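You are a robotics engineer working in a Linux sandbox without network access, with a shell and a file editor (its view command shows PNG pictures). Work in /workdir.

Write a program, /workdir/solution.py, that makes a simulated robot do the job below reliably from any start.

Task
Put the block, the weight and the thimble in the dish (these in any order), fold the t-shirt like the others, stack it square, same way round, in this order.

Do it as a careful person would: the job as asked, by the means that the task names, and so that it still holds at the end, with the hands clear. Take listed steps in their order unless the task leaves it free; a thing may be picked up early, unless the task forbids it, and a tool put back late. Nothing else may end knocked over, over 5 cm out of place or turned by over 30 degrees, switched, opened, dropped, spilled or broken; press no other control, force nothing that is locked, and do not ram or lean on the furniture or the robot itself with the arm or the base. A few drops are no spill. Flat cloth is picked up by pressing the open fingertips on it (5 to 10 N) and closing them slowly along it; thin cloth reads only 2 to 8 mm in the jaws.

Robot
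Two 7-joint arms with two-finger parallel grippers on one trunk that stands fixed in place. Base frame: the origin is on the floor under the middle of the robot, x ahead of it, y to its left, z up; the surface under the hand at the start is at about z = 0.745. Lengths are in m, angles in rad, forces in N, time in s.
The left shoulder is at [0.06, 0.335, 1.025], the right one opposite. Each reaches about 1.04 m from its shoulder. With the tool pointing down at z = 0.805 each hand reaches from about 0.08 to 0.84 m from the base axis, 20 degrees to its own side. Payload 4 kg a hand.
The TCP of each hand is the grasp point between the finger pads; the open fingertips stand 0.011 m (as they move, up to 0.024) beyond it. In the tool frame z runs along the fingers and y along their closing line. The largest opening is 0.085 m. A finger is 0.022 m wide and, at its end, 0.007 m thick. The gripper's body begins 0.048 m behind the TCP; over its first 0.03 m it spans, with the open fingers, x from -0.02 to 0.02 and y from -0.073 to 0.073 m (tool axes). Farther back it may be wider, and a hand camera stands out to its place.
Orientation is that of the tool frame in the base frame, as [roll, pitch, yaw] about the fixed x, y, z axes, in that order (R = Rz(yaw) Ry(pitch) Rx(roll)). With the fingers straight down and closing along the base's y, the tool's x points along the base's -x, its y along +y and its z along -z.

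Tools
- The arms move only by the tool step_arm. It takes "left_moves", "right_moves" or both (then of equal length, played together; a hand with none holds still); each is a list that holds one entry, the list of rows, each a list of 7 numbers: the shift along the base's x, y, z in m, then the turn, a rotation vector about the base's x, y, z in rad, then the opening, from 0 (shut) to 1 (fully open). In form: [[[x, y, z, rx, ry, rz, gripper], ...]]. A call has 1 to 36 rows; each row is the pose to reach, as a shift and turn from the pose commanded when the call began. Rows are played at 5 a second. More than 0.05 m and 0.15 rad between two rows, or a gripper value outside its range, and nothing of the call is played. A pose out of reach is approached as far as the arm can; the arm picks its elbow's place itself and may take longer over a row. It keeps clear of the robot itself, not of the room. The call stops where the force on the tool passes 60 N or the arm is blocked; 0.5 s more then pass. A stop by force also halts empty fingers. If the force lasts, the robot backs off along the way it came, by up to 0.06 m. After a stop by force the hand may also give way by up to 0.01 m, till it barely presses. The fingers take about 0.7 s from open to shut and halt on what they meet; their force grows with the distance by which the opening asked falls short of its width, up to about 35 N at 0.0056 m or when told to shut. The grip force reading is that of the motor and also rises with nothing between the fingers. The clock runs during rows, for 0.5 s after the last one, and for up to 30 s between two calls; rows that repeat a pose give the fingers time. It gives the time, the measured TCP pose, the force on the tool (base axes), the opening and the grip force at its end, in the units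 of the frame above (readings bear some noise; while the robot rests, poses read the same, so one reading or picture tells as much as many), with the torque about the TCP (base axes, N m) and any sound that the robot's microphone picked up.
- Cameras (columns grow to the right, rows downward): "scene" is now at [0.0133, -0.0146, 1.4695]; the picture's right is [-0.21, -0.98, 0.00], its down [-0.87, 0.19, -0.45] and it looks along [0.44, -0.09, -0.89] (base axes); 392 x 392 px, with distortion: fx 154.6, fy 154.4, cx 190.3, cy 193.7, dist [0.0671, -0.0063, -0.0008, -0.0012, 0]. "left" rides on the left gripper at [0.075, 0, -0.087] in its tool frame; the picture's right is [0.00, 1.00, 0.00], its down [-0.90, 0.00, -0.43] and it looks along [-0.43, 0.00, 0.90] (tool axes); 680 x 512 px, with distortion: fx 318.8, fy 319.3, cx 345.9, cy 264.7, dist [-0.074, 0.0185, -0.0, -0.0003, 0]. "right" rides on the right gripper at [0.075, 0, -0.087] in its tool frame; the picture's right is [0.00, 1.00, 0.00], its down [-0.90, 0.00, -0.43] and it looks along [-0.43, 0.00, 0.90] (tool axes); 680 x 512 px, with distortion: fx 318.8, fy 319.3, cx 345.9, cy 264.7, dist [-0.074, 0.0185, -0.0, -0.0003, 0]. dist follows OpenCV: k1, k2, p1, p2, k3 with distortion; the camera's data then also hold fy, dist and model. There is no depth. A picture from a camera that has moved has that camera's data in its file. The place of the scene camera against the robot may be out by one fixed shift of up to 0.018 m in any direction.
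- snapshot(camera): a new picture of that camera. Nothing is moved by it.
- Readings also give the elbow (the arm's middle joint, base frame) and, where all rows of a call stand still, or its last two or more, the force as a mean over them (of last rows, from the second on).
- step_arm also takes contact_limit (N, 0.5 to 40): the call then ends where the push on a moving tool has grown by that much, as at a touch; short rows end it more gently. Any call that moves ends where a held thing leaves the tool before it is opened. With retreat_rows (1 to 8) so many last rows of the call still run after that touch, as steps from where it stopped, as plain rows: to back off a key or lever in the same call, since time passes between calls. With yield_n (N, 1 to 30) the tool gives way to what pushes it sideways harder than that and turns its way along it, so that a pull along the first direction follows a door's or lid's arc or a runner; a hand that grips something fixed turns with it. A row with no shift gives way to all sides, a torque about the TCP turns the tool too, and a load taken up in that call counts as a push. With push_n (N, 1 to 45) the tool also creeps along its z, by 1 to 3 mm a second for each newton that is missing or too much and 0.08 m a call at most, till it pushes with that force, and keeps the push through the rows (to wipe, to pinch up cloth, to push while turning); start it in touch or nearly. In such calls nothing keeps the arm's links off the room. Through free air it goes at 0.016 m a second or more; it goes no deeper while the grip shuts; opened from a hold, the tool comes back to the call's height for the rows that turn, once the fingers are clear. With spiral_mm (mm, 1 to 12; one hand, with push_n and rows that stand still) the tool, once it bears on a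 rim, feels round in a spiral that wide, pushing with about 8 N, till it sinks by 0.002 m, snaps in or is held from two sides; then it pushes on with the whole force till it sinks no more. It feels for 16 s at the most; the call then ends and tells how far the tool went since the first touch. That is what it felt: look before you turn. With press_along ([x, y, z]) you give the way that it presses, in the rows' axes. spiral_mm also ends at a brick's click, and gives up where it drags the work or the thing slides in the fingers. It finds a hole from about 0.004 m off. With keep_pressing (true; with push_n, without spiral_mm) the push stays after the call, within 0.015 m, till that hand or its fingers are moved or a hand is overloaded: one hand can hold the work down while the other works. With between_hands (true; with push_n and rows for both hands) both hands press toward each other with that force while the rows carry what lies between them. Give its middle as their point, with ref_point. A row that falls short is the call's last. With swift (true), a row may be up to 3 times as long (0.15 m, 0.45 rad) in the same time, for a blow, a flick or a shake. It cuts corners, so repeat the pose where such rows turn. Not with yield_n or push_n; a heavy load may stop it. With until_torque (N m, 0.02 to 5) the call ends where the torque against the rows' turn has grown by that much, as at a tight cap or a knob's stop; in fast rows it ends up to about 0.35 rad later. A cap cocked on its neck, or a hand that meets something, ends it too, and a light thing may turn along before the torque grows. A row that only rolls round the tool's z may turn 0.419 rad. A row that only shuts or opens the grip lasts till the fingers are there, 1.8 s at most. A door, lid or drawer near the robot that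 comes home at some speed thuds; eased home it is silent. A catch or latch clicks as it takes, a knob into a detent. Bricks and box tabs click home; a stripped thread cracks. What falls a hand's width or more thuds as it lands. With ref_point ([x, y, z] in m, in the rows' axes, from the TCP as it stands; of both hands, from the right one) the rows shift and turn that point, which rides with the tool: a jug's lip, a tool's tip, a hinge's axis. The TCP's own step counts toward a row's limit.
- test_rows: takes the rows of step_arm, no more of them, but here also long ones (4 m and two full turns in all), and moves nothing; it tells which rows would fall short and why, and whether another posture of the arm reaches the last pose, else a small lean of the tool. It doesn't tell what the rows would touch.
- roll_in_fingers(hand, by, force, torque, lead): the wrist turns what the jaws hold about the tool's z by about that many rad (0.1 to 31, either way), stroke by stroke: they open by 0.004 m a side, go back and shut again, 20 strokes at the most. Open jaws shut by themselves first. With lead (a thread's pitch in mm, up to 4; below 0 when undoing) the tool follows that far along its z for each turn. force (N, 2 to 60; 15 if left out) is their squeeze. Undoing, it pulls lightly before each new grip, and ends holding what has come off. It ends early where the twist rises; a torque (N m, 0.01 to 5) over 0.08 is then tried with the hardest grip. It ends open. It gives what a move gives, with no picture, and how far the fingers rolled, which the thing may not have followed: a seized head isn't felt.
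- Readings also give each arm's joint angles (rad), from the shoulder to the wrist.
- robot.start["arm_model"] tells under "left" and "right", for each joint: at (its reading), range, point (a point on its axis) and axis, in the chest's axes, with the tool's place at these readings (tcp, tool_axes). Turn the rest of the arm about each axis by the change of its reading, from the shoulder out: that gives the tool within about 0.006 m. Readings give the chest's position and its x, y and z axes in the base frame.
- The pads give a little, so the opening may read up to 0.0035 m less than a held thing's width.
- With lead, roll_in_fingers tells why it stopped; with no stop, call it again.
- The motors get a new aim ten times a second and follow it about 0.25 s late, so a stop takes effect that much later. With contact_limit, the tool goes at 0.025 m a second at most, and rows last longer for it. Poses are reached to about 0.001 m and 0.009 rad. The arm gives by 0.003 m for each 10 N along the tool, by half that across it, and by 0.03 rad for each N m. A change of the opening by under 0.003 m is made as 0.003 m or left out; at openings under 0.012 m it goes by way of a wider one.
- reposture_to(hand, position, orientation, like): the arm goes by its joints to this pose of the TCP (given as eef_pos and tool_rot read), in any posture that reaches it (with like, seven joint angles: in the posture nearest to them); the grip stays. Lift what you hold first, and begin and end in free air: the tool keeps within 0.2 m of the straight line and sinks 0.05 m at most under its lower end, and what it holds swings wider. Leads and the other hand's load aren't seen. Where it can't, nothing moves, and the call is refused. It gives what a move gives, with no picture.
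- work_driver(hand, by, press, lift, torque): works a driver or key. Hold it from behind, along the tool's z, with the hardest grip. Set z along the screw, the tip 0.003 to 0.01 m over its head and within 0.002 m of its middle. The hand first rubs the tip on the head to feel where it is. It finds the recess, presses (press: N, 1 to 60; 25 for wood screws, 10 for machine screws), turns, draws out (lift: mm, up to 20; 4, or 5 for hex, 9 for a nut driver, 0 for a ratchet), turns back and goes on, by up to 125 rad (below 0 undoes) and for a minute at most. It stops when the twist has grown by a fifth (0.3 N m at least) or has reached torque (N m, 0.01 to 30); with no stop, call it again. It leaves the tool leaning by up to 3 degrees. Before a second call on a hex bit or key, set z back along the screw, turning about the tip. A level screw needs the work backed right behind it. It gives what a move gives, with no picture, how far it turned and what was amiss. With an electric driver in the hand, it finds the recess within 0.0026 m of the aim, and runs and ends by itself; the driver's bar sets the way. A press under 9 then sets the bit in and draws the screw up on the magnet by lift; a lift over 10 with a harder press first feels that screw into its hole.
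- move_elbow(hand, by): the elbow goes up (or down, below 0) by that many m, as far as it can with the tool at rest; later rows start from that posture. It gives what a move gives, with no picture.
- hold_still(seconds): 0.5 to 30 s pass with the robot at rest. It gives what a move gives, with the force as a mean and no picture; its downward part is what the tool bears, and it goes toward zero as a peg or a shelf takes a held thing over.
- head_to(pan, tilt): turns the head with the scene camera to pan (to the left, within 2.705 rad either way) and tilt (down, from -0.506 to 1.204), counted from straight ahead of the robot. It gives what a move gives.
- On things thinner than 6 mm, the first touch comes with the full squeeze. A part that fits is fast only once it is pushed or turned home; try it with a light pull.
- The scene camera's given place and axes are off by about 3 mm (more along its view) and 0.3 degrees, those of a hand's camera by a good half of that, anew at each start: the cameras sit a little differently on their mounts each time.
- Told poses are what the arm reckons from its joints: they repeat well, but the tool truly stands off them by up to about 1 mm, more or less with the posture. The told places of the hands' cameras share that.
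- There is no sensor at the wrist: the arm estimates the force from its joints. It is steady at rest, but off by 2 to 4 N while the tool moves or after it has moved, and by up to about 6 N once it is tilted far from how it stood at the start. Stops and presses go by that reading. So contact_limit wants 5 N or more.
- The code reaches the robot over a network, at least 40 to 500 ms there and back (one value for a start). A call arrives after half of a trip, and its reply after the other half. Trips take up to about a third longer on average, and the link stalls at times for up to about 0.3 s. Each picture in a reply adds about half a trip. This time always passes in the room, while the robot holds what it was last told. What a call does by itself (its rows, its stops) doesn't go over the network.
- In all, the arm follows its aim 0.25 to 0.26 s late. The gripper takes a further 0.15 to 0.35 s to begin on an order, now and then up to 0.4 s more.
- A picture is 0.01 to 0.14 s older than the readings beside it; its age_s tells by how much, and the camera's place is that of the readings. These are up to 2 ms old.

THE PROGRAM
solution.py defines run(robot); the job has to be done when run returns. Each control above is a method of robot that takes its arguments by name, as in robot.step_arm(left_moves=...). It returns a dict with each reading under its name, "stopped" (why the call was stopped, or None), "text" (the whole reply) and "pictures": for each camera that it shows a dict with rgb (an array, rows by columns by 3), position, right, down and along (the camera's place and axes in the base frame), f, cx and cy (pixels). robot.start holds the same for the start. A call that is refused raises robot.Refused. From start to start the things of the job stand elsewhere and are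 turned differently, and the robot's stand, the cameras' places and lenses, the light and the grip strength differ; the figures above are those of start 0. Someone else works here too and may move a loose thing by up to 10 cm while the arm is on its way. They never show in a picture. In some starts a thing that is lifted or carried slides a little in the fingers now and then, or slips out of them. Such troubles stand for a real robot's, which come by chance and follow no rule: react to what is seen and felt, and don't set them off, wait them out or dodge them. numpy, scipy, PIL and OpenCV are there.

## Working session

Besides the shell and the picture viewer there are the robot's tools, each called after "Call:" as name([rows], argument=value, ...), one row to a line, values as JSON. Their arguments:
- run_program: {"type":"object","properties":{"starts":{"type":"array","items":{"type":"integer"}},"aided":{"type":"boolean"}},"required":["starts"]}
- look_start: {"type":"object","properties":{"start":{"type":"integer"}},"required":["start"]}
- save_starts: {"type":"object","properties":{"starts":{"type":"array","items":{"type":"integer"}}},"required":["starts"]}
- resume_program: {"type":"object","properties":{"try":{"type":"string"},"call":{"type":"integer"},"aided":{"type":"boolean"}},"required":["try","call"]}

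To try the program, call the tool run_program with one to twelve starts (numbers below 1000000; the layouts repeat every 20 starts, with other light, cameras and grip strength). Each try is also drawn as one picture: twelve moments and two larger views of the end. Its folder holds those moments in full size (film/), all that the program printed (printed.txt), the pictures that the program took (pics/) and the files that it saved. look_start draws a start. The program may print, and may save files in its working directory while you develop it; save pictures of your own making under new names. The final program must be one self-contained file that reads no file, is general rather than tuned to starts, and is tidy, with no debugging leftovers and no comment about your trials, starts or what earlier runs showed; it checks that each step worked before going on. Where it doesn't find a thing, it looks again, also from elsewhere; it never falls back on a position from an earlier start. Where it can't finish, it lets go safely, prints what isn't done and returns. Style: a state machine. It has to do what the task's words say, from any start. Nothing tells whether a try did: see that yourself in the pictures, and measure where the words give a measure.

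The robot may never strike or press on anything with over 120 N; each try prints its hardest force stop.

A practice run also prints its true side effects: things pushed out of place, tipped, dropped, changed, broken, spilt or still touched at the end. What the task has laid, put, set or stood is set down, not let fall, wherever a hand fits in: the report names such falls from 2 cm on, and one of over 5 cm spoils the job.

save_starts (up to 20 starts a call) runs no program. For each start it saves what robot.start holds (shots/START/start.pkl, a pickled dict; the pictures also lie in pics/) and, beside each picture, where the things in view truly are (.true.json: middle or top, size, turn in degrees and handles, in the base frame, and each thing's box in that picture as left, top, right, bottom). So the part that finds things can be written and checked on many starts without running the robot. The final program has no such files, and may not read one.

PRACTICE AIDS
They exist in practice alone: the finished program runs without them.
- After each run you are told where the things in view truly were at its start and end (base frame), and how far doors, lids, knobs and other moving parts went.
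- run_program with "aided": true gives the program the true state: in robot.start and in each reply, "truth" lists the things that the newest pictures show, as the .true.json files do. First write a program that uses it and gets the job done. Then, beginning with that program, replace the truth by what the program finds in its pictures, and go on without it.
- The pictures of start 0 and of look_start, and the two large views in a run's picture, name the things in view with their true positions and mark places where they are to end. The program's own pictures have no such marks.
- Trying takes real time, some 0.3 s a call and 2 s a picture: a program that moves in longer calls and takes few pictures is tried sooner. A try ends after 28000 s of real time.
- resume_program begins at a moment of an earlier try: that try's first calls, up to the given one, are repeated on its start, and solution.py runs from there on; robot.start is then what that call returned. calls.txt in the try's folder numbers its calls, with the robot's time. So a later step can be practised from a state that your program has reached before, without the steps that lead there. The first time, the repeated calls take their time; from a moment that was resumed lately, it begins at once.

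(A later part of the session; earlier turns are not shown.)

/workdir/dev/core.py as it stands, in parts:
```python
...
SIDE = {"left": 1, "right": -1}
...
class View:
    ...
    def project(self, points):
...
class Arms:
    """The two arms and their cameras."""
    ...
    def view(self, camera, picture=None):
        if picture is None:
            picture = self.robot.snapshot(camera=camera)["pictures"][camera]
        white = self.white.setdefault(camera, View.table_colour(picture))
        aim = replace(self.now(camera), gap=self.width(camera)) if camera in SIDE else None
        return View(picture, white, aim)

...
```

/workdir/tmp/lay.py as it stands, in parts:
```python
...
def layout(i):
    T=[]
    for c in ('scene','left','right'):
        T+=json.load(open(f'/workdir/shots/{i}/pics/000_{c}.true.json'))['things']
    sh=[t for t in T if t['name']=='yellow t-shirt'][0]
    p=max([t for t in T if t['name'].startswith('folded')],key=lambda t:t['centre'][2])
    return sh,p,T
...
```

```bash
cd /workdir; sed -n 420,1100p dev/core.py
```

```text
    for part in plan.blobs(bare, 0.002, 0, 0.003):
        bare &= ~part
    evidence = plan.teal.astype(np.float32) - (bare | (plan.seen & (plan.yellowness > 0.38)))
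    steps = plan.xy - plan.xy[len(plan.xy) // 2, len(plan.xy) // 2]
    margin = int((0.26 - 0.135) / plan.cell)
    fits = []
    for heading in dish.heading + np.arange(-30, 30.1, 1.5):
        stencil = replace(dish, centre=np.zeros(2), heading=heading).distance(steps[margin:-margin, margin:-margin])
        scores = cv2.matchTemplate(evidence, np.clip(0.5 - stencil / plan.cell, 0, 1).astype(np.float32), cv2.TM_CCORR)
        row, column = np.unravel_index(scores.argmax(), scores.shape)
        shift = plan.cell * (np.array([row, column]) - margin)
        fits.append((scores.max(), replace(dish, centre=dish.centre + shift, heading=heading)))
    score, best = max(fits, key=lambda fit: fit[0])
    return best if score * plan.cell ** 2 > 0.004 else None


@dataclass(frozen=True)
class Thing:
    """A loose thing: how it is found, how it is gripped and where it goes in the dish."""
    name: str
    find: callable
    width: float
    tip_height: float
    slot: tuple
    oblong: bool = False


THINGS = (
    Thing("block", find_block, 0.045, TABLE + 0.009, (0.0, 0.022), oblong=True),
    Thing("weight", find_weight, 0.044, TABLE + 0.006, (-0.04, -0.027)),
    Thing("thimble", find_thimble, 0.021, TABLE + 0.007, (0.05, -0.028)),
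)


# ---------------------------------------------------------------- the robot

class Arms:
    """The two arms and their cameras."""

    def __init__(self, robot):
        self.robot = robot
        self.reading = robot.start
        self.yaw = {hand: 120.0 * sign for hand, sign in SIDE.items()}
        self.gap = {hand: min(OPEN, self.width(hand)) for hand in SIDE}
        self.white = {camera: View.table_colour(picture) for camera, picture in robot.start["pictures"].items()}

    def width(self, hand):
        return self.reading[f"{hand}_grip_width"]

    def now(self, hand):
        rotation = Rotation.from_euler("xyz", self.reading[f"{hand}_tool_rot"])
        tip = self.reading[f"{hand}_eef_pos"] + TIP_BEYOND_TCP * rotation.as_matrix()[:, 2]
        return Aim(tip, self.yaw[hand], np.zeros(2), self.gap[hand]).with_rotation(rotation)

    def view(self, camera, picture=None):
        if picture is None:
            picture = self.robot.snapshot(camera=camera)["pictures"][camera]
        white = self.white.setdefault(camera, View.table_colour(picture))
        aim = replace(self.now(camera), gap=self.width(camera)) if camera in SIDE else None
        return View(picture, white, aim)

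    def move(self, paths, step=0.04, rows=1, rest=0, **options):
        """Take the hands through their aims together.  Returns whether they got to the end."""
        plans = {hand: [self.now(hand)] for hand in paths}
        for index in range(max(map(len, paths.values()))):
            legs = {hand: (plans[hand][-1], reachable(hand, path[min(index, len(path) - 1)]))
                    for hand, path in paths.items()}
            count = max(max(rows, np.linalg.norm(b.tip - a.tip) / step,
                            (abs(b.yaw - a.yaw) + np.linalg.norm(b.lean - a.lean)) / 8)
                        for a, b in legs.values())
            for hand, (a, b) in legs.items():
                plans[hand] += [a.toward(b, share) for share in np.linspace(0, 1, int(np.ceil(count)) + 1)[1:]]
        plans = {hand: plan + plan[-1:] * rest for hand, plan in plans.items()}
        for first in range(0, len(next(iter(plans.values()))) - 1, 36):
            if not self.play({hand: plan[first:first + 37] for hand, plan in plans.items()}, options):
                return False
        return True

    def play(self, plans, options):
        moves = {}
        for hand, (start, *aims) in plans.items():
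            origin, back = start.tcp, start.rotation.inv()
            moves[f"{hand}_moves"] = [[[*map(float, aim.tcp - origin), *map(float, (aim.rotation * back).as_rotvec()),
                                       float(np.clip(aim.gap / OPEN, 0, 1))] for aim in aims]]
        self.reading = self.robot.step_arm(**moves, **options)
        arrived = not self.reading["stopped"]
        for hand, plan in plans.items():
            reached = self.now(hand)
            nearest = min(plan, key=lambda aim: np.linalg.norm(aim.tip - reached.tip)
                          + 0.1 * (aim.rotation * reached.rotation.inv()).magnitude())
            self.yaw[hand], self.gap[hand] = nearest.yaw, plan[-1].gap
            arrived &= np.linalg.norm(reached.tip - plan[-1].tip) < (0.04 if "push_n" in options else 0.015)
        return arrived

    def go(self, paths, **how):
        """Move empty hands.  They stop once when they leave cloth that they pressed, so try twice."""
        if not (self.move(paths, **how) or self.move(paths, **how)):
            raise Trouble("a hand was stopped on its way")

    def travel(self, goals):
        """Bring empty hands to their goals, rising clear of the table first."""
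        paths = {}
        for hand, goal in goals.items():
            now = self.now(hand)
            paths[hand] = [now.shifted(z=max(0.0, CLEAR - now.tip[2])),
                           goal.shifted(z=max(0.0, CLEAR - goal.tip[2])), goal]
        self.go(paths, rest=1)

    def set_gap(self, gaps, rest=1):
        self.move({hand: [replace(self.now(hand), gap=gap)] for hand, gap in gaps.items()}, rest=rest)

    def press(self, hands, force):
        self.move({hand: [self.now(hand)] for hand in hands}, rows=5, push_n=force)

    def look_down(self, hand, xy, height, yaw):
        """A view in which the place xy lies in the middle of the part that the fingers leave free."""
        self.travel({hand: Aim.upright(xy + unit(yaw) * (0.05 - 0.2 * height), TABLE + height, yaw)})
        return self.view(hand)


@dataclass(frozen=True)
class Pinch:
    """A place on a cloth's edge, and the hand's pose for pinching it up."""
    edge: np.ndarray
    outward: float
    bite: float              # how far in from the edge the inner finger stands
    pose: Aim
    thinnest: float          # the least that the jaws read with all layers between them
    height: float = CLOTH

    @property
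    def inner(self):
        return self.edge - self.bite * unit(self.outward)

    @property
    def aim(self):
        middle = self.inner + self.pose.gap / 2 * unit(self.outward)
        return replace(self.pose, tip=at_height(middle, CLOTH)).on_corner()


# ---------------------------------------------------------------- the job

class Job:
    """The state machine.  Each state does one step, checks it, and names the next state."""

    TRIES = 4

    def __init__(self, robot):
        self.arms = Arms(robot)
        self.undone = [f"the {thing.name} is not in the dish" for thing in THINGS]
        self.undone += ["the t-shirt is not folded", "the t-shirt is not stacked"]
        self.waiting = list(THINGS)
        self.places = {}
        self.shirt = self.dish = self.pile = None
        self.body_width = None

    def run(self, state):
        tries = 0
        while state is not None:
            try:
                state, tries = state(), 0
            except (Trouble, self.arms.robot.Refused) as trouble:
                tries += 1
                print(f"{state.__name__}: {trouble}")
                if tries == self.TRIES:
                    raise Unfinished(trouble) from trouble
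                self.let_go()

    def let_go(self):
        """Set down whatever is held, open, and rise."""
        arms = self.arms
        holding = [hand for hand in SIDE if arms.gap[hand] == 0 and arms.width(hand) > 0.0005]
        if holding:
            arms.move({hand: [replace(arms.now(hand), tip=at_height(arms.now(hand).tip, CLOTH))] for hand in holding},
                      step=0.01, contact_limit=6)
            arms.set_gap({hand: min(OPEN, arms.width(hand) + 0.02) for hand in holding})
        for _ in range(2):
            low = {hand: arms.now(hand) for hand in SIDE if arms.now(hand).tip[2] < CLEAR - 0.01}
            if low:
                arms.move({hand: [aim.shifted(z=CLEAR - aim.tip[2])] for hand, aim in low.items()})

    def parked(self, hand):
        """Out of the other arm's way: the left hand past the dish, the right one over the pile."""
        y = self.shirt.centre[1] + (0.5 if hand == "left" else -0.4)
        return Aim.upright((0.4, y), TABLE + 0.24, 45 * SIDE[hand])

    def park(self, *hands):
        away = {hand: self.parked(hand) for hand in hands
                if np.linalg.norm(self.arms.now(hand).tip - self.parked(hand).tip) > 0.06}
        if away:
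            self.arms.travel(away)

    # -- finding things

    def survey(self):
        """Find the shirt roughly, then the dish, the pile and the loose things from above it."""
        arms = self.arms
        for pan in (None, 0.0, -0.6, 0.6):
            if pan is not None:
                arms.travel({hand: Aim.upright((0.45, 0.35 * sign), 1.08, 30 * sign) for hand, sign in SIDE.items()})
                arms.robot.head_to(pan=pan, tilt=1.05)
            plans = [Plan(arms.view(camera), (0.6, 0), CLOTH, 0.8, 0.005) for camera in ("scene", *SIDE)]
            cloth = cv2.blur(np.any([plan.cloth for plan in plans], axis=0).astype(np.float32), (81, 81))
            if cloth.max() > 0.5:
                break
        else:
            raise Trouble("the t-shirt is not in sight")
        self.shirt = Patch(plans[0].xy[cloth > 0.97 * cloth.max()].mean(axis=0), 0.0, 0.44, 0.5)
        view = self.look_at_spread_shirt()[0]
        for thing in THINGS:
            for patch in thing.find(view, self.shirt.centre):
                self.places.setdefault(thing.name, patch)
        self.find_pile(view)
        self.look_at_dish(next((dish.centre for dish, _ in find_dish(view, self.shirt.point(0, 0.25))),
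                               self.shirt.point(-0.1, 0.3)))
        return self.clear_thing

    def look_at_spread_shirt(self):
        """A view from high above, and the points that the shirt covers in it."""
        self.park("left")
        for _ in range(3):
            view = self.arms.look_down("right", self.shirt.point(-0.03), 0.36, -3)
            plan = Plan(view, self.shirt.centre, CLOTH - 0.001, 0.42)
            points = plan.xy[plan.cloth_at(self.shirt.centre, 0.05)]
            left, right = (extreme(points, self.shirt.heading + 135 * sign) for sign in (1, -1))
            heading = azimuth(left - right) - 90
            before, hem = self.shirt.centre, (left + right) / 2
            self.shirt = replace(self.shirt, centre=hem + unit(heading) * self.shirt.length / 2, heading=heading)
            if np.linalg.norm(self.shirt.centre - before) < 0.05:
                return view, points
        raise Trouble("the whole t-shirt does not come into view")

    def find_pile(self, view):
        plan = Plan(view, self.shirt.centre, TABLE + 0.03, 0.7, 0.003)
        for part in plan.blobs(plan.cloth, 0.05, 0.012, 0.08):
            if self.shirt.distance(plan.xy[part].mean(axis=0)) > 0:
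                self.pile = Patch.around(plan.xy[part], self.shirt.heading)
                return

    def look_at_dish(self, near):
        self.park("right")
        for offset in ((0, 0), (0, 0), (0.15, 0.1), (-0.05, 0.15), (0.25, -0.1)):
            view = self.arms.look_down("left", near + offset, 0.2, 90)
            for dish, whole in find_dish(view, near + offset):
                near = dish.centre
                if whole:
                    self.dish = dish
                    return view
        raise Trouble("the dish is not in sight")

    def sight(self, thing, view, near):
        """The thing as the view shows it nearest to `near`, leaving out the print on the pile."""
        found = [patch for patch in thing.find(view, near) if not (self.pile and self.pile.distance(patch.centre) < 0)]
        return min(found, key=lambda patch: np.linalg.norm(patch.centre - near), default=None)

    def search(self, thing):
        """Look for the thing where it was last, then from other places."""
        last = self.places.get(thing.name, self.shirt).centre
        spots = [last, self.dish.centre] + [self.shirt.point(*spot) for spot in (
            (0, 0), (-0.05, 0.18), (-0.05, -0.15), (0.15, 0.15), (0.15, -0.15), (-0.15, 0))]
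        for spot in spots:
            hand = "left" if spot[1] > self.shirt.centre[1] - 0.03 else "right"
            self.park(*(other for other in SIDE if other != hand))
            patch = self.sight(thing, self.arms.look_down(hand, spot, 0.2, 70 * SIDE[hand]), spot)
            if patch:
                return patch
        raise Trouble(f"the {thing.name} is not in sight")

    # -- the loose things

    def plan_carry(self, thing, patch):
        """The hand, and its poses at the thing and in the dish, with the least lean that reaches both."""
        slot = self.dish.point(*thing.slot)
        others = [other for name, other in self.places.items() if name != thing.name]

        def room(closing):
            jaws = patch.centre + np.outer(np.linspace(-1, 1, 9), unit(closing)) * (thing.width / 2 + 0.025)
            return min([0.022] + [other.distance(jaws).min() for other in others])

        if thing.oblong:
            taking, leaving = patch.heading + 90, self.dish.heading + 90
        else:
            leaving = self.dish.heading
            taking = max((leaving + turn for turn in (0, 30, -30, 60, -60, 90)), key=room)
        for angle in range(0, 36, 3):
            for hand in SIDE:
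                yaws = yaw_for(hand, patch.centre, taking), yaw_for(hand, slot, leaving)
                for toward in range(0, 360, 30) if angle else [0]:
                    take, leave = (Aim(at_height(xy, thing.tip_height), yaw, unit(toward + yaw) * angle, 0.0)
                                   for xy, yaw in zip((patch.centre, slot), yaws))
                    if all(WRIST_NEAR <= stretch(hand, aim.shifted(z=z)) <= WRIST_FAR
                           for aim in (take, leave) for z in (0, 0.05)):
                        lift = (thing.width / 2 + 0.007) * abs(take.axes[1][2]) + 0.011 * abs(take.axes[0][2])
                        return hand, take.shifted(z=lift), leave.shifted(z=lift)
        raise Trouble(f"the {thing.name} is out of reach")

    def approach(self, thing):
        """Bring open jaws over the thing, following it if it has been moved."""
        patch = self.places.get(thing.name) or self.search(thing)
        gap = min(OPEN, thing.width + 0.04)
        for _ in range(5):
            self.places[thing.name] = patch
            hand, take, _ = self.plan_carry(thing, patch)
            self.park(*(other for other in SIDE if other != hand))
            self.arms.travel({hand: replace(take, gap=gap).backed_off(0.1)})
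            seen = self.sight(thing, self.arms.view(hand), patch.centre)
            settled = seen and np.linalg.norm(seen.centre - patch.centre) < 0.02 and (
                abs(nearest_angle(seen.heading - patch.heading, 0, 180)) < 15)
< truncated lines 309-354 >
...=0.005, contact_limit=6)
        arms.set_gap({hand: arms.width(hand) + 0.009})
        arms.go({hand: [arms.now(hand).backed_off(0.05)]}, step=0.02)
        self.places[thing.name] = replace(self.places[thing.name], centre=leave.tip[:2], heading=dish.heading)

    def clear_thing(self):
        thing = self.waiting[0]
        hand, take, leave = self.approach(thing)
        self.pick(thing, hand, take)
        self.place(thing, hand, leave)
        self.waiting.pop(0)
        return self.clear_thing if self.waiting else self.check_dish

    def check_dish(self):
        view = self.look_at_dish(self.dish.centre)
        for thing in THINGS:
            self.places[thing.name] = patch = self.sight(thing, view, self.dish.centre) or self.search(thing)
            ends = np.array([patch.point(along * (patch.length - patch.width)) for along in (-0.5, 0.5)])
            if self.dish.distance(ends).max() > -0.3 * thing.width:
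                self.waiting.append(thing)
        if self.waiting:
            return self.clear_thing
        del self.undone[:len(THINGS)]
        return self.fold_left

    # -- folding

    def pinch(self, pinches):
        """Pinch up the cloth's edge with both hands.  Returns the pinches as they were made."""
        arms = self.arms
        arms.travel({hand: pinch.aim.backed_off(0.05) for hand, pinch in pinches.items()})
        for hand, pinch in pinches.items():
            plan = Plan(arms.view(hand), pinch.edge, pinch.height, 0.05, 0.0007)
            edge, _ = fit_edge(plan.xy[plan.cloth], pinch.edge, pinch.outward, 0.014)
            if np.linalg.norm(edge - pinch.edge) > 0.014:
                raise Trouble("the cloth's edge is not where it was")
            pinches[hand] = replace(pinch, edge=edge)
        arms.go({hand: [pinch.aim.backed_off(0.015), pinch.aim] for hand, pinch in pinches.items()}, step=0.02)
        arms.press(pinches, 7)
        # The inner finger stays on its spot while the outer one scoops up the edge.
        arms.move({hand: [arms.now(hand).shifted(-unit(pinch.outward) * (pinch.pose.gap / 2 - 0.002), gap=0.0)]
                   for hand, pinch in pinches.items()}, rows=6, rest=1, push_n=7)
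        if any(arms.width(hand) < pinch.thinnest for hand, pinch in pinches.items()):
            self.release({hand: unit(pinch.outward) * 0.02 for hand, pinch in pinches.items()}, rise=0.004)
            raise Trouble("a pinch did not catch all layers of the cloth")
        return pinches

    def draw(self, paths, **how):
        """Move both hands with the cloth in them."""
        arrived = self.arms.move(paths, **how)
        if any(self.arms.width(hand) < 0.0005 for hand in paths):
            raise Trouble("the cloth slipped out of the fingers")
        if not arrived:
            raise Trouble("the hands were stopped with the cloth in them")

    def release(self, strokes, rise=0.0):
        """Open a little and stroke outward, so that the pinched bit unrolls and lies flat."""
        arms = self.arms
        gaps = {hand: arms.width(hand) + 0.013 for hand in strokes}
        arms.set_gap(gaps, rest=2)
        arms.go({hand: [arms.now(hand).shifted(stroke, rise, gap=gaps[hand] + 0.009)]
                 for hand, stroke in strokes.items()}, step=0.012)
        arms.go({hand: [arms.now(hand).shifted(stroke / 4, 0.05)] for hand, stroke in strokes.items()})

    def fold_side(self, side):
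        """Fold one side in: its own hand takes the cuff, the other hand the corner of the hem."""
        sign, other = SIDE[side], "right" if side == "left" else "left"
        _, points = self.look_at_spread_shirt()
        flank = Flank.find(points, sign, self.shirt.heading)
        if flank is None:
            raise Trouble(f"the {side} sleeve is not spread out")
        if self.body_width is None:
            self.body_width = (flank.hem_corner - extreme(points, flank.heading - 135 * sign)) @ unit(flank.heading + 90 * sign)
        outward = flank.heading + 90 * sign
        out = unit(outward)
        spine = flank.hem_corner - out * self.body_width / 2
        cuff_yaw = nearest_angle(flank.cuff_outward - 90 * sign, 0)
        pinches = self.pinch({
            side: Pinch(flank.cuff, flank.cuff_outward, 0.022,
                        Aim(None, cuff_yaw, unit(cuff_yaw) * 8, 0.026).tipped(flank.cuff_outward + 180, 4), 0.0008),
            other: Pinch(flank.hem_corner + 0.02 * unit(flank.heading), outward, 0.031,
                         Aim(None, flank.heading, -out * 3, 0.036), 0.0008)})
        end_yaw = flank.heading - 0.8 * (cuff_yaw - flank.heading)
        ends = {side: Aim(None, end_yaw, unit(end_yaw) * 12, 0.0), other: Aim(None, flank.heading, out * 10, 0.0)}
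        creases = {side: self.goal_width / 2 + 0.005, other: self.goal_width / 2 + 0.002}
        paths = {}
        for hand, pinch in pinches.items():
            radius = (pinch.inner - spine) @ out - creases[hand]
            start = replace(self.arms.now(hand), tip=at_height(pinch.inner, CLOTH))
            end = reachable(hand, replace(ends[hand], tip=at_height(pinch.inner - 2 * radius * out, CLOTH)))
            # A path close to a triangle leaves the flap hanging slack, so the shirt stays put.
            paths[hand] = [start.toward(end, t).shifted(
                z=radius * (0.65 * (1 - abs(2 * t - 1)) + 0.25 * np.sin(np.pi * t)) + 0.012 * min(1, 4 * t)).on_corner()
                for t in np.linspace(0, 1, 17)[1:]]
        self.draw(paths)
        self.release({side: unit(2 * flank.heading - flank.cuff_outward) * 0.04, other: -out * 0.025})
        self.shirt = replace(self.shirt, centre=spine + unit(flank.heading) * self.shirt.length / 2,
                             heading=flank.heading)

    goal_width = 0.178

    def fold_left(self):
        self.fold_side("left")
        return self.shift_shirt

    def slide(self, start, end, force):
        """Press on the cloth with the right hand and take it along over the table."""
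        arms = self.arms
        arms.travel({"right": start.shifted(z=0.04)})
        arms.go({"right": [start]}, step=0.02)
        arms.press(["right"], force)
        pressed = arms.now("right")
        arms.move({"right": [replace(end, tip=at_height(end.tip, pressed.tip[2]))]}, step=0.015, rest=1, push_n=force)
        arms.go({"right": [arms.now("right").shifted(z=0.06)]})

    def shift_shirt(self):
        """Slide the shirt to where both hands reach its hem and its other side well."""
        hem = self.shirt.point(-self.shirt.length / 2)
        room = self.dish.centre[1] - self.dish.width / 2 - hem[1] - self.goal_width / 2 - 0.025
        shift = np.array([max(0.0, 0.36 - hem[0]), np.clip(-0.07 - hem[1], 0.0, max(room, 0.0))])
        if np.linalg.norm(shift) > 0.02:
            self.park("left")
            middle = self.shirt.point(0.02, -0.01)
            direction = shift / np.linalg.norm(shift)
            spot = middle + direction * [0.1, 0.06]
            start = Aim.upright(spot, TABLE - 0.007, self.shirt.heading - 90)
            self.slide(start, start.shifted(shift), 6)
            self.shirt = replace(self.shirt, centre=self.shirt.centre + shift)
        return self.fold_right

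    def fold_right(self):
        self.fold_side("right")
        return self.fold_half

    def look_at_folded(self, height):
        """The strip or packet on the table, as a rectangle and as points."""
        self.park("left")
        for _ in range(3):
            view = self.arms.look_down("right", self.shirt.centre, 0.24, -90)
            plan = Plan(view, self.shirt.centre, height, 0.4)
            part = plan.cloth_at(self.shirt.centre)
            self.shirt = fit_patch(plan.xy[part], self.shirt.heading)
            if plan.whole(part):
                return plan.xy[part]
        raise Trouble("the whole t-shirt does not come into view")

    def pinch_end(self, points, outward, inward, spread, bite, gap, tilt, thinnest, height):
        """Take one end of the strip or packet with both hands.  Returns the hold and its middle."""
        patch = self.shirt
        sense = np.sign(unit(outward) @ patch.ahead)
        middle, outward = fit_edge(points, patch.centre, outward, 0.4 * patch.width)
        heading = nearest_angle(outward, patch.heading, 180)
        pinches = self.pinch({hand: Pinch(middle + unit(heading + 90) * sign * spread, outward, bite,
                                          edge_aim(hand, None, heading, inward[hand], -tilt * sense, gap),
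                                          thinnest, height) for hand, sign in SIDE.items()})
        left, right = (self.arms.now(hand).tip[:2] for hand in SIDE)
        inner = np.mean([pinch.inner for pinch in pinches.values()], axis=0)
        across = unit(heading + 90)
        return EdgeHold((left - right) @ across / 2, inward), inner + across * (((left + right) / 2 - inner) @ across)

    def fold_half(self):
        """Bring the hem up to the collar."""
        points = self.look_at_folded(CLOTH + 0.002)
        strip = self.shirt
        if strip.length < 0.3 or strip.width > self.goal_width + 0.04:
            raise Unfinished("the sides of the t-shirt did not fold in evenly")
        bite = 0.029
        hold, middle = self.pinch_end(points, strip.heading + 180, {"left": 22, "right": 22}, 0.36 * strip.width,
                                      bite, 0.035, 4, 0.0025, CLOTH + 0.002)
        crease = strip.length - 0.222
        radius = crease - bite

        def station(along, z, pitch):
            return middle + along * strip.ahead, CLOTH + z, strip.heading, pitch

        # Lifting back toward the robot drags the collar within reach.
        back = min(0.0, 0.355 - middle[0])
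        self.draw(hold.paths([station(0.003, 0.05, 4), station(back, radius, 4)]), step=0.02, rest=2)
        plan = Plan(self.arms.view("right"), middle + 0.3 * strip.ahead, CLOTH, 0.25)
        lying = plan.xy[plan.cloth_at(middle + 0.28 * strip.ahead, 0.005)]
        collar = np.percentile((lying - middle) @ strip.ahead, 99.97)
        fold = collar - strip.length + crease
        self.draw(hold.paths([station(fold, radius + 0.004, -3), station(fold + 0.6 * radius, 0.55 * radius, -9),
                              station(fold + radius - 0.008, 0.018, -12)]), step=0.02, rest=2)
        self.release({hand: strip.ahead * 0.05 for hand in SIDE}, rise=-0.003)
        self.shirt = replace(strip, centre=middle + strip.ahead * (fold + collar) / 2, length=collar - fold)
        return self.turn_packet

    def turn_packet(self):
        """Turn the packet half round on the table, so that its fold is at the far end."""
        self.look_at_folded(TABLE + 0.012)
        packet = self.shirt
        if packet.length > 0.28:
            raise Unfinished("the t-shirt did not stay folded in half")
        self.undone.remove("the t-shirt is not folded")
        start = Aim.upright(packet.point(-0.01), TABLE - 0.006, packet.heading - 90)
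        goal = np.array([0.49, packet.centre[1]])
        self.slide(start, Aim.upright(goal, TABLE, -273), 7)
        self.shirt = replace(packet, centre=goal - [0.01, 0], heading=0.0)
        return self.stack

    # -- stacking

    def look_at_pile(self):
        self.park("left")
        near = self.pile.centre if self.pile else self.shirt.point(0, -0.35)
        for offset in ((0, 0), (0, 0), (0, 0), (0.15, 0), (-0.15, 0)):
            view = self.arms.look_down("right", near + offset, 0.27, -90)
            plan = Plan(view, near + offset, TABLE + 0.036, 0.3, 0.001)
            for part in plan.blobs(plan.cloth, 0.003, 0.012):
                if self.shirt.distance(plan.xy[part].mean(axis=0)) > 0.03:
                    pile = fit_patch(plan.xy[part], 0.0)
                    if plan.whole(part) and np.linalg.norm(pile.centre - near - offset) < 0.025:
                        self.pile = pile
                        return
                    near = pile.centre
        raise Trouble("the pile is not in sight")

    def stack(self):
        """Take the packet up by its fold and draw it over the pile's far edge."""
        self.look_at_pile()
        points = self.look_at_folded(TABLE + 0.012)
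        packet, pile, top = self.shirt, self.pile, TABLE + 0.042
        hold, middle = self.pinch_end(points, packet.heading, {"left": 30, "right": 10}, 0.38 * packet.width,
                                      0.028, 0.036, 10, 0.005, TABLE + 0.01)
        skew = (middle - packet.centre) @ packet.aside
        high = top + packet.length + 0.015

        def station(along, z, pitch):
            return pile.point(along, skew), z, pile.heading, pitch

        far = pile.length / 2
        beyond = next((along for along in np.arange(far + 0.048, 0, -0.002)
                       if hold.reaches(*station(along, top + 0.173, 0)[:3])), None)
        if beyond is None:
            raise Unfinished("the pile is out of the left hand's reach")
        lifted = middle - 0.07 * packet.ahead
        behind = station(beyond, high, 30)
        self.draw(hold.paths([(middle - 0.03 * packet.ahead, TABLE + 0.075, packet.heading, -10),
                              (lifted, TABLE + 0.2, packet.heading, 0), (lifted, high, packet.heading, 0)]), step=0.025)
        self.draw(hold.paths([(lifted + share * (behind[0] - lifted), high,
                               packet.heading + share * (pile.heading - packet.heading), 30 * share)
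                              for share in np.linspace(0, 1, 9)[1:]]), step=0.025, rest=3)
        # The pile's edge wipes the hanging halves flat as they are drawn over it.
        self.draw(hold.paths([station(beyond, top + 0.173, 30)]), step=0.02, rest=1)
        self.draw(hold.paths([station(min(beyond, far - 0.012), top + 0.158, 30), station(far - 0.062, top + 0.133, 30),
                              station(0.0, top + 0.088, 25), station(-0.04, top + 0.048, 20),
                              station(0.029 - packet.length / 2, top + 0.014, 10)]), step=0.015, rest=2)
        self.release({hand: -pile.ahead * 0.02 for hand in SIDE}, rise=0.02)
        return self.check_stack

    def check_stack(self):
        self.park("left")
        view = self.arms.look_down("right", self.pile.centre, 0.29, self.pile.heading - 90)
        plan = Plan(view, self.pile.centre, TABLE + 0.055, 0.3, 0.001)
        outline = self.pile.local(plan.xy[plan.cloth_at(self.pile.centre)])
        overhang = np.abs(np.percentile(outline, [0.1, 99.9], axis=0)) - [self.pile.length / 2, self.pile.width / 2]
        if np.abs(overhang).max() > 0.025:
            raise Unfinished("the t-shirt does not lie square on the pile")
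        self.undone.clear()


def run(robot):
    job = Job(robot)
    try:
        job.run(job.survey)
    except Unfinished as reason:
        try:
            job.let_go()
        except (Trouble, robot.Refused) as trouble:
            print(f"let_go: {trouble}")
        print(f"Stopped because {reason}. Not done: {'; '.join(job.undone)}.")
```

```bash
cd /workdir; sed -n 722,780p dev/core.py; cat tmp/t1.py; cat tmp/cat.py; cat tmp/lay.py; cat tmp/ov.py; ls shots; cat dev/lib0.py | head -80
```

```text
            hand, take, _ = self.plan_carry(thing, patch)
            self.park(*(other for other in SIDE if other != hand))
            self.arms.travel({hand: replace(take, gap=gap).backed_off(0.1)})
            seen = self.sight(thing, self.arms.view(hand), patch.centre)
            settled = seen and np.linalg.norm(seen.centre - patch.centre) < 0.02 and (
                abs(nearest_angle(seen.heading - patch.heading, 0, 180)) < 15)
            patch = seen or self.search(thing)
            if settled:
                self.places[thing.name] = patch
                chosen, take, leave = self.plan_carry(thing, patch)
                if chosen == hand:
                    return hand, replace(take, gap=gap), leave
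        raise Trouble(f"the {thing.name} does not stay where it was seen")

    def pick(self, thing, hand, take):
        arms = self.arms
        arms.go({hand: [take.backed_off(0.045)]}, rest=1)
        seen = self.sight(thing, arms.view(hand), take.tip[:2])
        if not thing.oblong and (seen is None or np.linalg.norm(seen.centre - take.tip[:2]) > 0.012):
            raise Trouble(f"the {thing.name} is no longer under the hand")
        arms.move({hand: [take]}, step=0.01, contact_limit=10)
        if arms.now(hand).tip[2] > take.tip[2] + 0.006:
            raise Trouble(f"the fingers met something on their way down to the {thing.name}")
        arms.set_gap({hand: 0.0})
        if not 0.4 * thing.width < arms.width(hand) < thing.width + 0.012:
            raise Trouble(f"the jaws did not close on the {thing.name}")

    def carry(self, thing, hand, path, **how):
        arrived = self.arms.move({hand: path}, **how)
        if self.arms.width(hand) < 0.4 * thing.width:
            self.places[thing.name] = replace(self.places[thing.name], centre=self.arms.now(hand).tip[:2])
            raise Trouble(f"the {thing.name} slipped out of the fingers")
        return arrived

    def place(self, thing, hand, leave):
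        arms = self.arms
        lift = 0.043
        path = [arms.now(hand).shifted(z=lift), leave.shifted(z=lift)]
        for _ in range(4):
            self.carry(thing, hand, path, step=0.03, rest=1)
            dish = refit_dish(arms.view(hand), self.dish)
            if dish is None:
                raise Trouble("the dish is not under the hand")
            turn = dish.heading - self.dish.heading
            shift = dish.point(*thing.slot) - arms.now(hand).tip[:2]
            self.dish = dish
            leave = replace(leave, tip=at_height(dish.point(*thing.slot), leave.tip[2]), yaw=leave.yaw + turn)
            path = [leave.shifted(z=lift)]
            if np.linalg.norm(shift) < 0.015:
                break
        self.carry(thing, hand, path, rest=1)
        self.carry(thing, hand, [leave.shifted(z=-0.006)], step=0.005, contact_limit=6)
        arms.set_gap({hand: arms.width(hand) + 0.009})
        arms.go({hand: [arms.now(hand).backed_off(0.05)]}, step=0.02)
        self.places[thing.name] = replace(self.places[thing.name], centre=leave.tip[:2], heading=dish.heading)

    def clear_thing(self):
        thing = self.waiting[0]
        hand, take, leave = self.approach(thing)
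import sys,pickle,os,time; sys.path.insert(0,'/workdir/tmp'); sys.path.insert(0,'/workdir/dev')
from core import *; from lay import layout
class Rb: pass
ims=[]; err={}
for i in sorted(map(int,os.listdir('shots'))):
    sh,p,T=layout(i); rb=Rb(); rb.start=s=pickle.load(open(f'shots/{i}/start.pkl','rb')); d={t['name']:t for t in T if 'centre' in t}
    arms=Arms(rb); V={c:arms.view(c,s['pictures'][c]) for c in s['pictures']}
    plans=[Plan(v,(0.6,0),CLOTH,0.8,0.005) for v in V.values()]
    cloth=cv2.blur(np.any([q.cloth for q in plans],axis=0).astype(np.float32),(81,81))
    c=plans[0].xy[cloth>0.97*cloth.max()].mean(0)
    o=f"{i} {cloth.max():.2f} {np.round(c-[sh['own_corners'][0][0]+0.22,sh['neck'][1]],3)}"
    for h in SIDE:
        for th in THINGS:
            f=list(th.find(V[h],c)); o+=f" {h[0]}{th.name[0]}:"+','.join(str(np.round((q.centre-d[th.name]['centre'][:2])*1000).astype(int)) for q in f)
        o+=' d:'+','.join(f"{np.round((q.centre-d['dish']['centre'][:2])*1000).astype(int)} {q.length:.3f} {q.width:.3f}" for q,w in find_dish(V[h],c+[0,.25]) if w)
    print(o)
    if i<4:
        im=s['pictures']['right']['rgb'].copy(); im[V['right'].free==0,0]=200; ims.append(im)
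cv2.imwrite('tmp/a.png',np.vstack([np.hstack(ims[:2]),np.hstack(ims[2:])])[:,:,::-1])
import sys,cv2,numpy as np
# usage: cat.py out cols scale files...
out,cols,sc=sys.argv[1],int(sys.argv[2]),float(sys.argv[3])
ims=[]
for f in sys.argv[4:]:
    im=cv2.imread(f); h=int(512*sc); w=int(680*sc)
    s=min(h/im.shape[0],w/im.shape[1]); im=cv2.resize(im,None,fx=s,fy=s,interpolation=cv2.INTER_AREA if s<1 else cv2.INTER_CUBIC)
    c=np.zeros((h,w,3),np.uint8); c[:min(h,im.shape[0]),:min(w,im.shape[1])]=im[:h,:w]
    cv2.putText(c,f.split('/')[-1][:-4],(4,16),0,0.5,(0,0,255),1); ims.append(c)
while len(ims)%cols: ims.append(np.zeros_like(ims[0]))
cv2.imwrite(out,np.vstack([np.hstack(ims[i:i+cols]) for i in range(0,len(ims),cols)]))
import json,glob,numpy as np
def layout(i):
    T=[]
    for c in ('scene','left','right'):
        T+=json.load(open(f'/workdir/shots/{i}/pics/000_{c}.true.json'))['things']
    sh=[t for t in T if t['name']=='yellow t-shirt'][0]
    p=max([t for t in T if t['name'].startswith('folded')],key=lambda t:t['centre'][2])
    return sh,p,T
if __name__=='__main__':
  L=np.array([0.06,0.335]);Rr=np.array([0.06,-0.335])
  for i in range(20):
    sh,p,T=layout(i)
    x0=sh['own_corners'][0][0]; y0=sh['neck'][1]
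    a=np.radians(p['yaw']+90); u=np.array([np.cos(a),np.sin(a)]); v=np.array([-u[1],u[0]]); c=np.array(p['centre'][:2])
    fl=c+0.115*u+0.08*v; nl=c-0.095*u+0.08*v; nr=c-0.095*u-0.07*v; nm=c-0.1*u
    print(i,f"x0={x0:.3f} y0={y0:.3f} pile={c} ax={np.degrees(a):.0f} L far-left {np.linalg.norm(fl-L):.3f} near-left {np.linalg.norm(nl-L):.3f}  R near-right {np.linalg.norm(nr-Rr):.3f} near-mid {np.linalg.norm(nm-Rr):.3f} wall gap {c[1]-(y0-0.633):.3f}")
import sys,pickle; sys.path.insert(0,'/workdir/tmp')
from geo import *
# ov.py z x0 x1 y0 y1 res files
z,x0,x1,y0,y1,res=map(float,sys.argv[1:7])
ims=[grid(ortho(pickle.load(open(f,'rb')),z,x0,x1,y0,y1,res),x0,x1,y0,y1,res) for f in sys.argv[7:]]
cv2.imwrite('/workdir/tmp/a.png',np.hstack(ims)[:,:,::-1])
0
1
10
11
12
126
13
14
15
16
17
18
19
2
208
21
27
3
30
316
34
39
4
41
423
5
50
6
7
70
8
9
import time, pickle
import numpy as np, cv2
from scipy.spatial.transform import Rotation as Rot, Slerp
DOWN=np.diag([-1.,1.,-1.])
def ori(yaw=0.,lean=0.,toward=0.):
    """fingers down turned by yaw (deg), then tips leaning by lean (deg) toward the azimuth 'toward'"""
    a=np.radians(toward)
    return Rot.from_rotvec(np.radians(lean)*np.array([np.sin(a),-np.cos(a),0]))*Rot.from_euler('z',yaw,degrees=True)*Rot.from_matrix(DOWN)
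class Bot:
    def __init__(s,robot):
        s.r=robot; s.last=robot.start; s.pos={}; s.rot={}; s.grip={}; s.n=0
        for h in ('left','right'):
            s.sync(h); s.grip[h]=min(1.,s.last[h+'_grip_width']/0.085)
            if s.grip[h]<0.2 and s.last[h+'_grasp_force']>8: s.grip[h]=0.
        s.t0=time.time(); s.verbose=False
    def sync(s,h):
        s.pos[h]=np.array(s.last[h+'_eef_pos']); s.rot[h]=Rot.from_euler('xyz',s.last[h+'_tool_rot'])
    def log(s,tag,hands=('left','right')):
        r=s.last
        if r['stopped'] or s.verbose: print(f"[{tag}] t={r['time_s']:.1f} real={time.time()-s.t0:.0f} stop={(r['stopped'] or '')[:90]}")
        for h in hands:
            e=np.linalg.norm(np.array(r[h+'_eef_pos'])-s.pos[h])
            if s.verbose or e>0.006 or tag in ('close','lift'): print(f" {tag} {h[0]} p={r[h+'_eef_pos']} e={e*1000:.0f} F={r[h+'_contact_force']} w={r[h+'_grip_width']} g={r[h+'_grasp_force']}"+(f" el={r[h+'_elbow']} q={r[h+'_joint angles']}" if s.verbose else ''))
    def play(s,paths,tag='',**kw):
        """paths: hand -> list of (pos,rot,grip), one per row"""
        n=max(len(p) for p in paths.values())
        paths={h:p+[p[-1]]*(n-len(p)) for h,p in paths.items()}
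        for i in range(0,n,36):
            args={}
            for h,p in paths.items():
                args[h+'_moves']=[[[*map(float,q[0]-s.pos[h]),*map(float,(q[1]*s.rot[h].inv()).as_rotvec()),float(q[2])] for q in p[i:i+36]]]
            s.last=s.r.step_arm(**args,**kw)
            for h,p in paths.items():
                s.pos[h],s.rot[h],s.grip[h]=p[min(i+35,n-1)]
                if s.last['stopped'] or 'push_n' in kw: s.sync(h)
            s.log(tag,list(paths))
            if s.last['stopped']: break
        return s.last
    def go(s,tag='',**k):
        r=s.go1(tag,**k)
        if r['stopped'] and 'left the tool' in r['stopped'] and tag=='up': r=s.go1(tag,**k)
        return r
    def go1(s,tag='',step=0.04,turn=0.13,rows=1,hold=0,kw={},**goals):
        """goals: hand -> list of (pos,rot,grip) waypoints (None keeps)"""
        cur={h:(s.pos[h],s.rot[h],s.grip[h]) for h in goals}; paths={h:[] for h in goals}
        for k in range(max(len(g) for g in goals.values())):
            nxt={}
            for h,g in goals.items():
                w=tuple(g[k])+(None,)*3 if k<len(g) else (None,)*3
                nxt[h]=(cur[h][0] if w[0] is None else np.array(w[0],float),cur[h][1] if w[1] is None else w[1],cur[h][2] if w[2] is None else w[2])
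            n=int(np.ceil(max([rows]+[max(np.linalg.norm(nxt[h][0]-cur[h][0])/step,(nxt[h][1]*cur[h][1].inv()).magnitude()/turn) for h in goals])))
            for h in goals:
                a,b=cur[h],nxt[h]; rv=(b[1]*a[1].inv()).as_rotvec()
                for i in range(1,n+1):
                    u=i/n; paths[h].append((a[0]+u*(b[0]-a[0]),Rot.from_rotvec(u*rv)*a[1],a[2]+u*(b[2]-a[2])))
            cur=nxt
        for h in goals: paths[h]+=[paths[h][-1]]*hold
        return s.play(paths,tag,**kw)
    def snap(s,c,name='p'):
        r=s.r.snapshot(camera=c); s.lastsnap=r
        p=r['pictures'][c]
        if name: pickle.dump(p,open(f'{s.n:02d}_{name}_{c}.pkl','wb')); s.n+=1
        return p
    def truth(s,r=None):
        for t in (r or s.last).get('truth',[]):
            if t['name']=='yellow t-shirt': print('   truth',t)
def ext(w):
    return 0.024-0.0572*(1-np.sqrt(1-((w/2-0.005)/0.0572)**2))
def az(v): return np.degrees(np.arctan2(v[1],v[0]))
def tcp_for(tip,R,w):
    """TCP such that the lowest corner of the fingertips lies at tip"""
    M=R.as_matrix(); x=M[:,0]*(-1 if M[2,0]>0 else 1)
    side=0.011*min(1,abs(M[2,0])/0.2)
    p=np.array(tip,float)-ext(w)*M[:,2]-side*x*np.array([1,1,0])
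    p[2]+=0.011*abs(M[2,0])
    return p
def tip_of(p,R,w): return np.array(p)-tcp_for([0,0,0],R,w)
def shirt(b,r=None):
    return [t for t in (r or b.lastsnap)['truth'] if t['name']=='yellow t-shirt'][0]
def pinch(b,G,ztop=0.752,force=7,rows=6):
```

```bash
cd /workdir; cat > tmp/t2.py <<'EOF'
import sys,pickle,os,time; sys.path.insert(0,'/workdir/tmp'); sys.path.insert(0,'/workdir/dev')
from core import *; from lay import layout
class Rb: pass
ims=[]
for i in sorted(map(int,os.listdir('shots')))[:24]:
    sh,p,T=layout(i); rb=Rb(); rb.start=s=pickle.load(open(f'shots/{i}/start.pkl','rb')); d={t['name']:t for t in T if 'centre' in t}
    arms=Arms(rb)
    row=[]
    for h in SIDE:
        V=arms.view(h,s['pictures'][h])
        for n,z in (('weight',0.016),('thimble',0.026)):
            px=V.project(np.array(d[n]['centre'])).astype(int)
            im=np.pad(s['pictures'][h]['rgb'],((60,60),(60,60),(0,0)))
            x,y=np.clip(px+60,30,[im.shape[1]-31,im.shape[0]-31])
            row.append(cv2.resize(im[y-30:y+30,x-30:x+30],None,fx=2,fy=2,interpolation=cv2.INTER_CUBIC))
    ims.append(np.hstack(row))
print(d['weight'],d['thimble'],d['block'],d['dish'])
cv2.imwrite('tmp/a.png',np.vstack([np.hstack(ims[i:i+3]) for i in range(0,24,3)])[:,:,::-1])
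EOF
python tmp/t2.py
```

```text
{'name': 'weight', 'centre': [0.61, -0.254, 0.765], 'size': [0.044, 0.044, 0.036], 'yaw': 89.0, 'tilt': 0, 'foot_top_z': [0.747, 0.783], 'box': [449, 276, 486, 311]} {'name': 'thimble', 'centre': [0.587, -0.077, 0.761], 'size': [0.021, 0.021, 0.024], 'yaw': 90.0, 'tilt': 0, 'foot_top_z': [0.749, 0.773], 'box': [596, 267, 623, 288]} {'name': 'block', 'centre': [0.477, -0.167, 0.766], 'size': [0.15, 0.045, 0.035], 'yaw': -87.0, 'tilt': 0, 'foot_top_z': [0.748, 0.783], 'box': [495, 160, 656, 218]} {'name': 'dish', 'centre': [0.497, 0.123, 0.755], 'size': [0.13, 0.21, 0.02], 'yaw': -90.0, 'tilt': 0, 'foot_top_z': [0.745, 0.765]}
```

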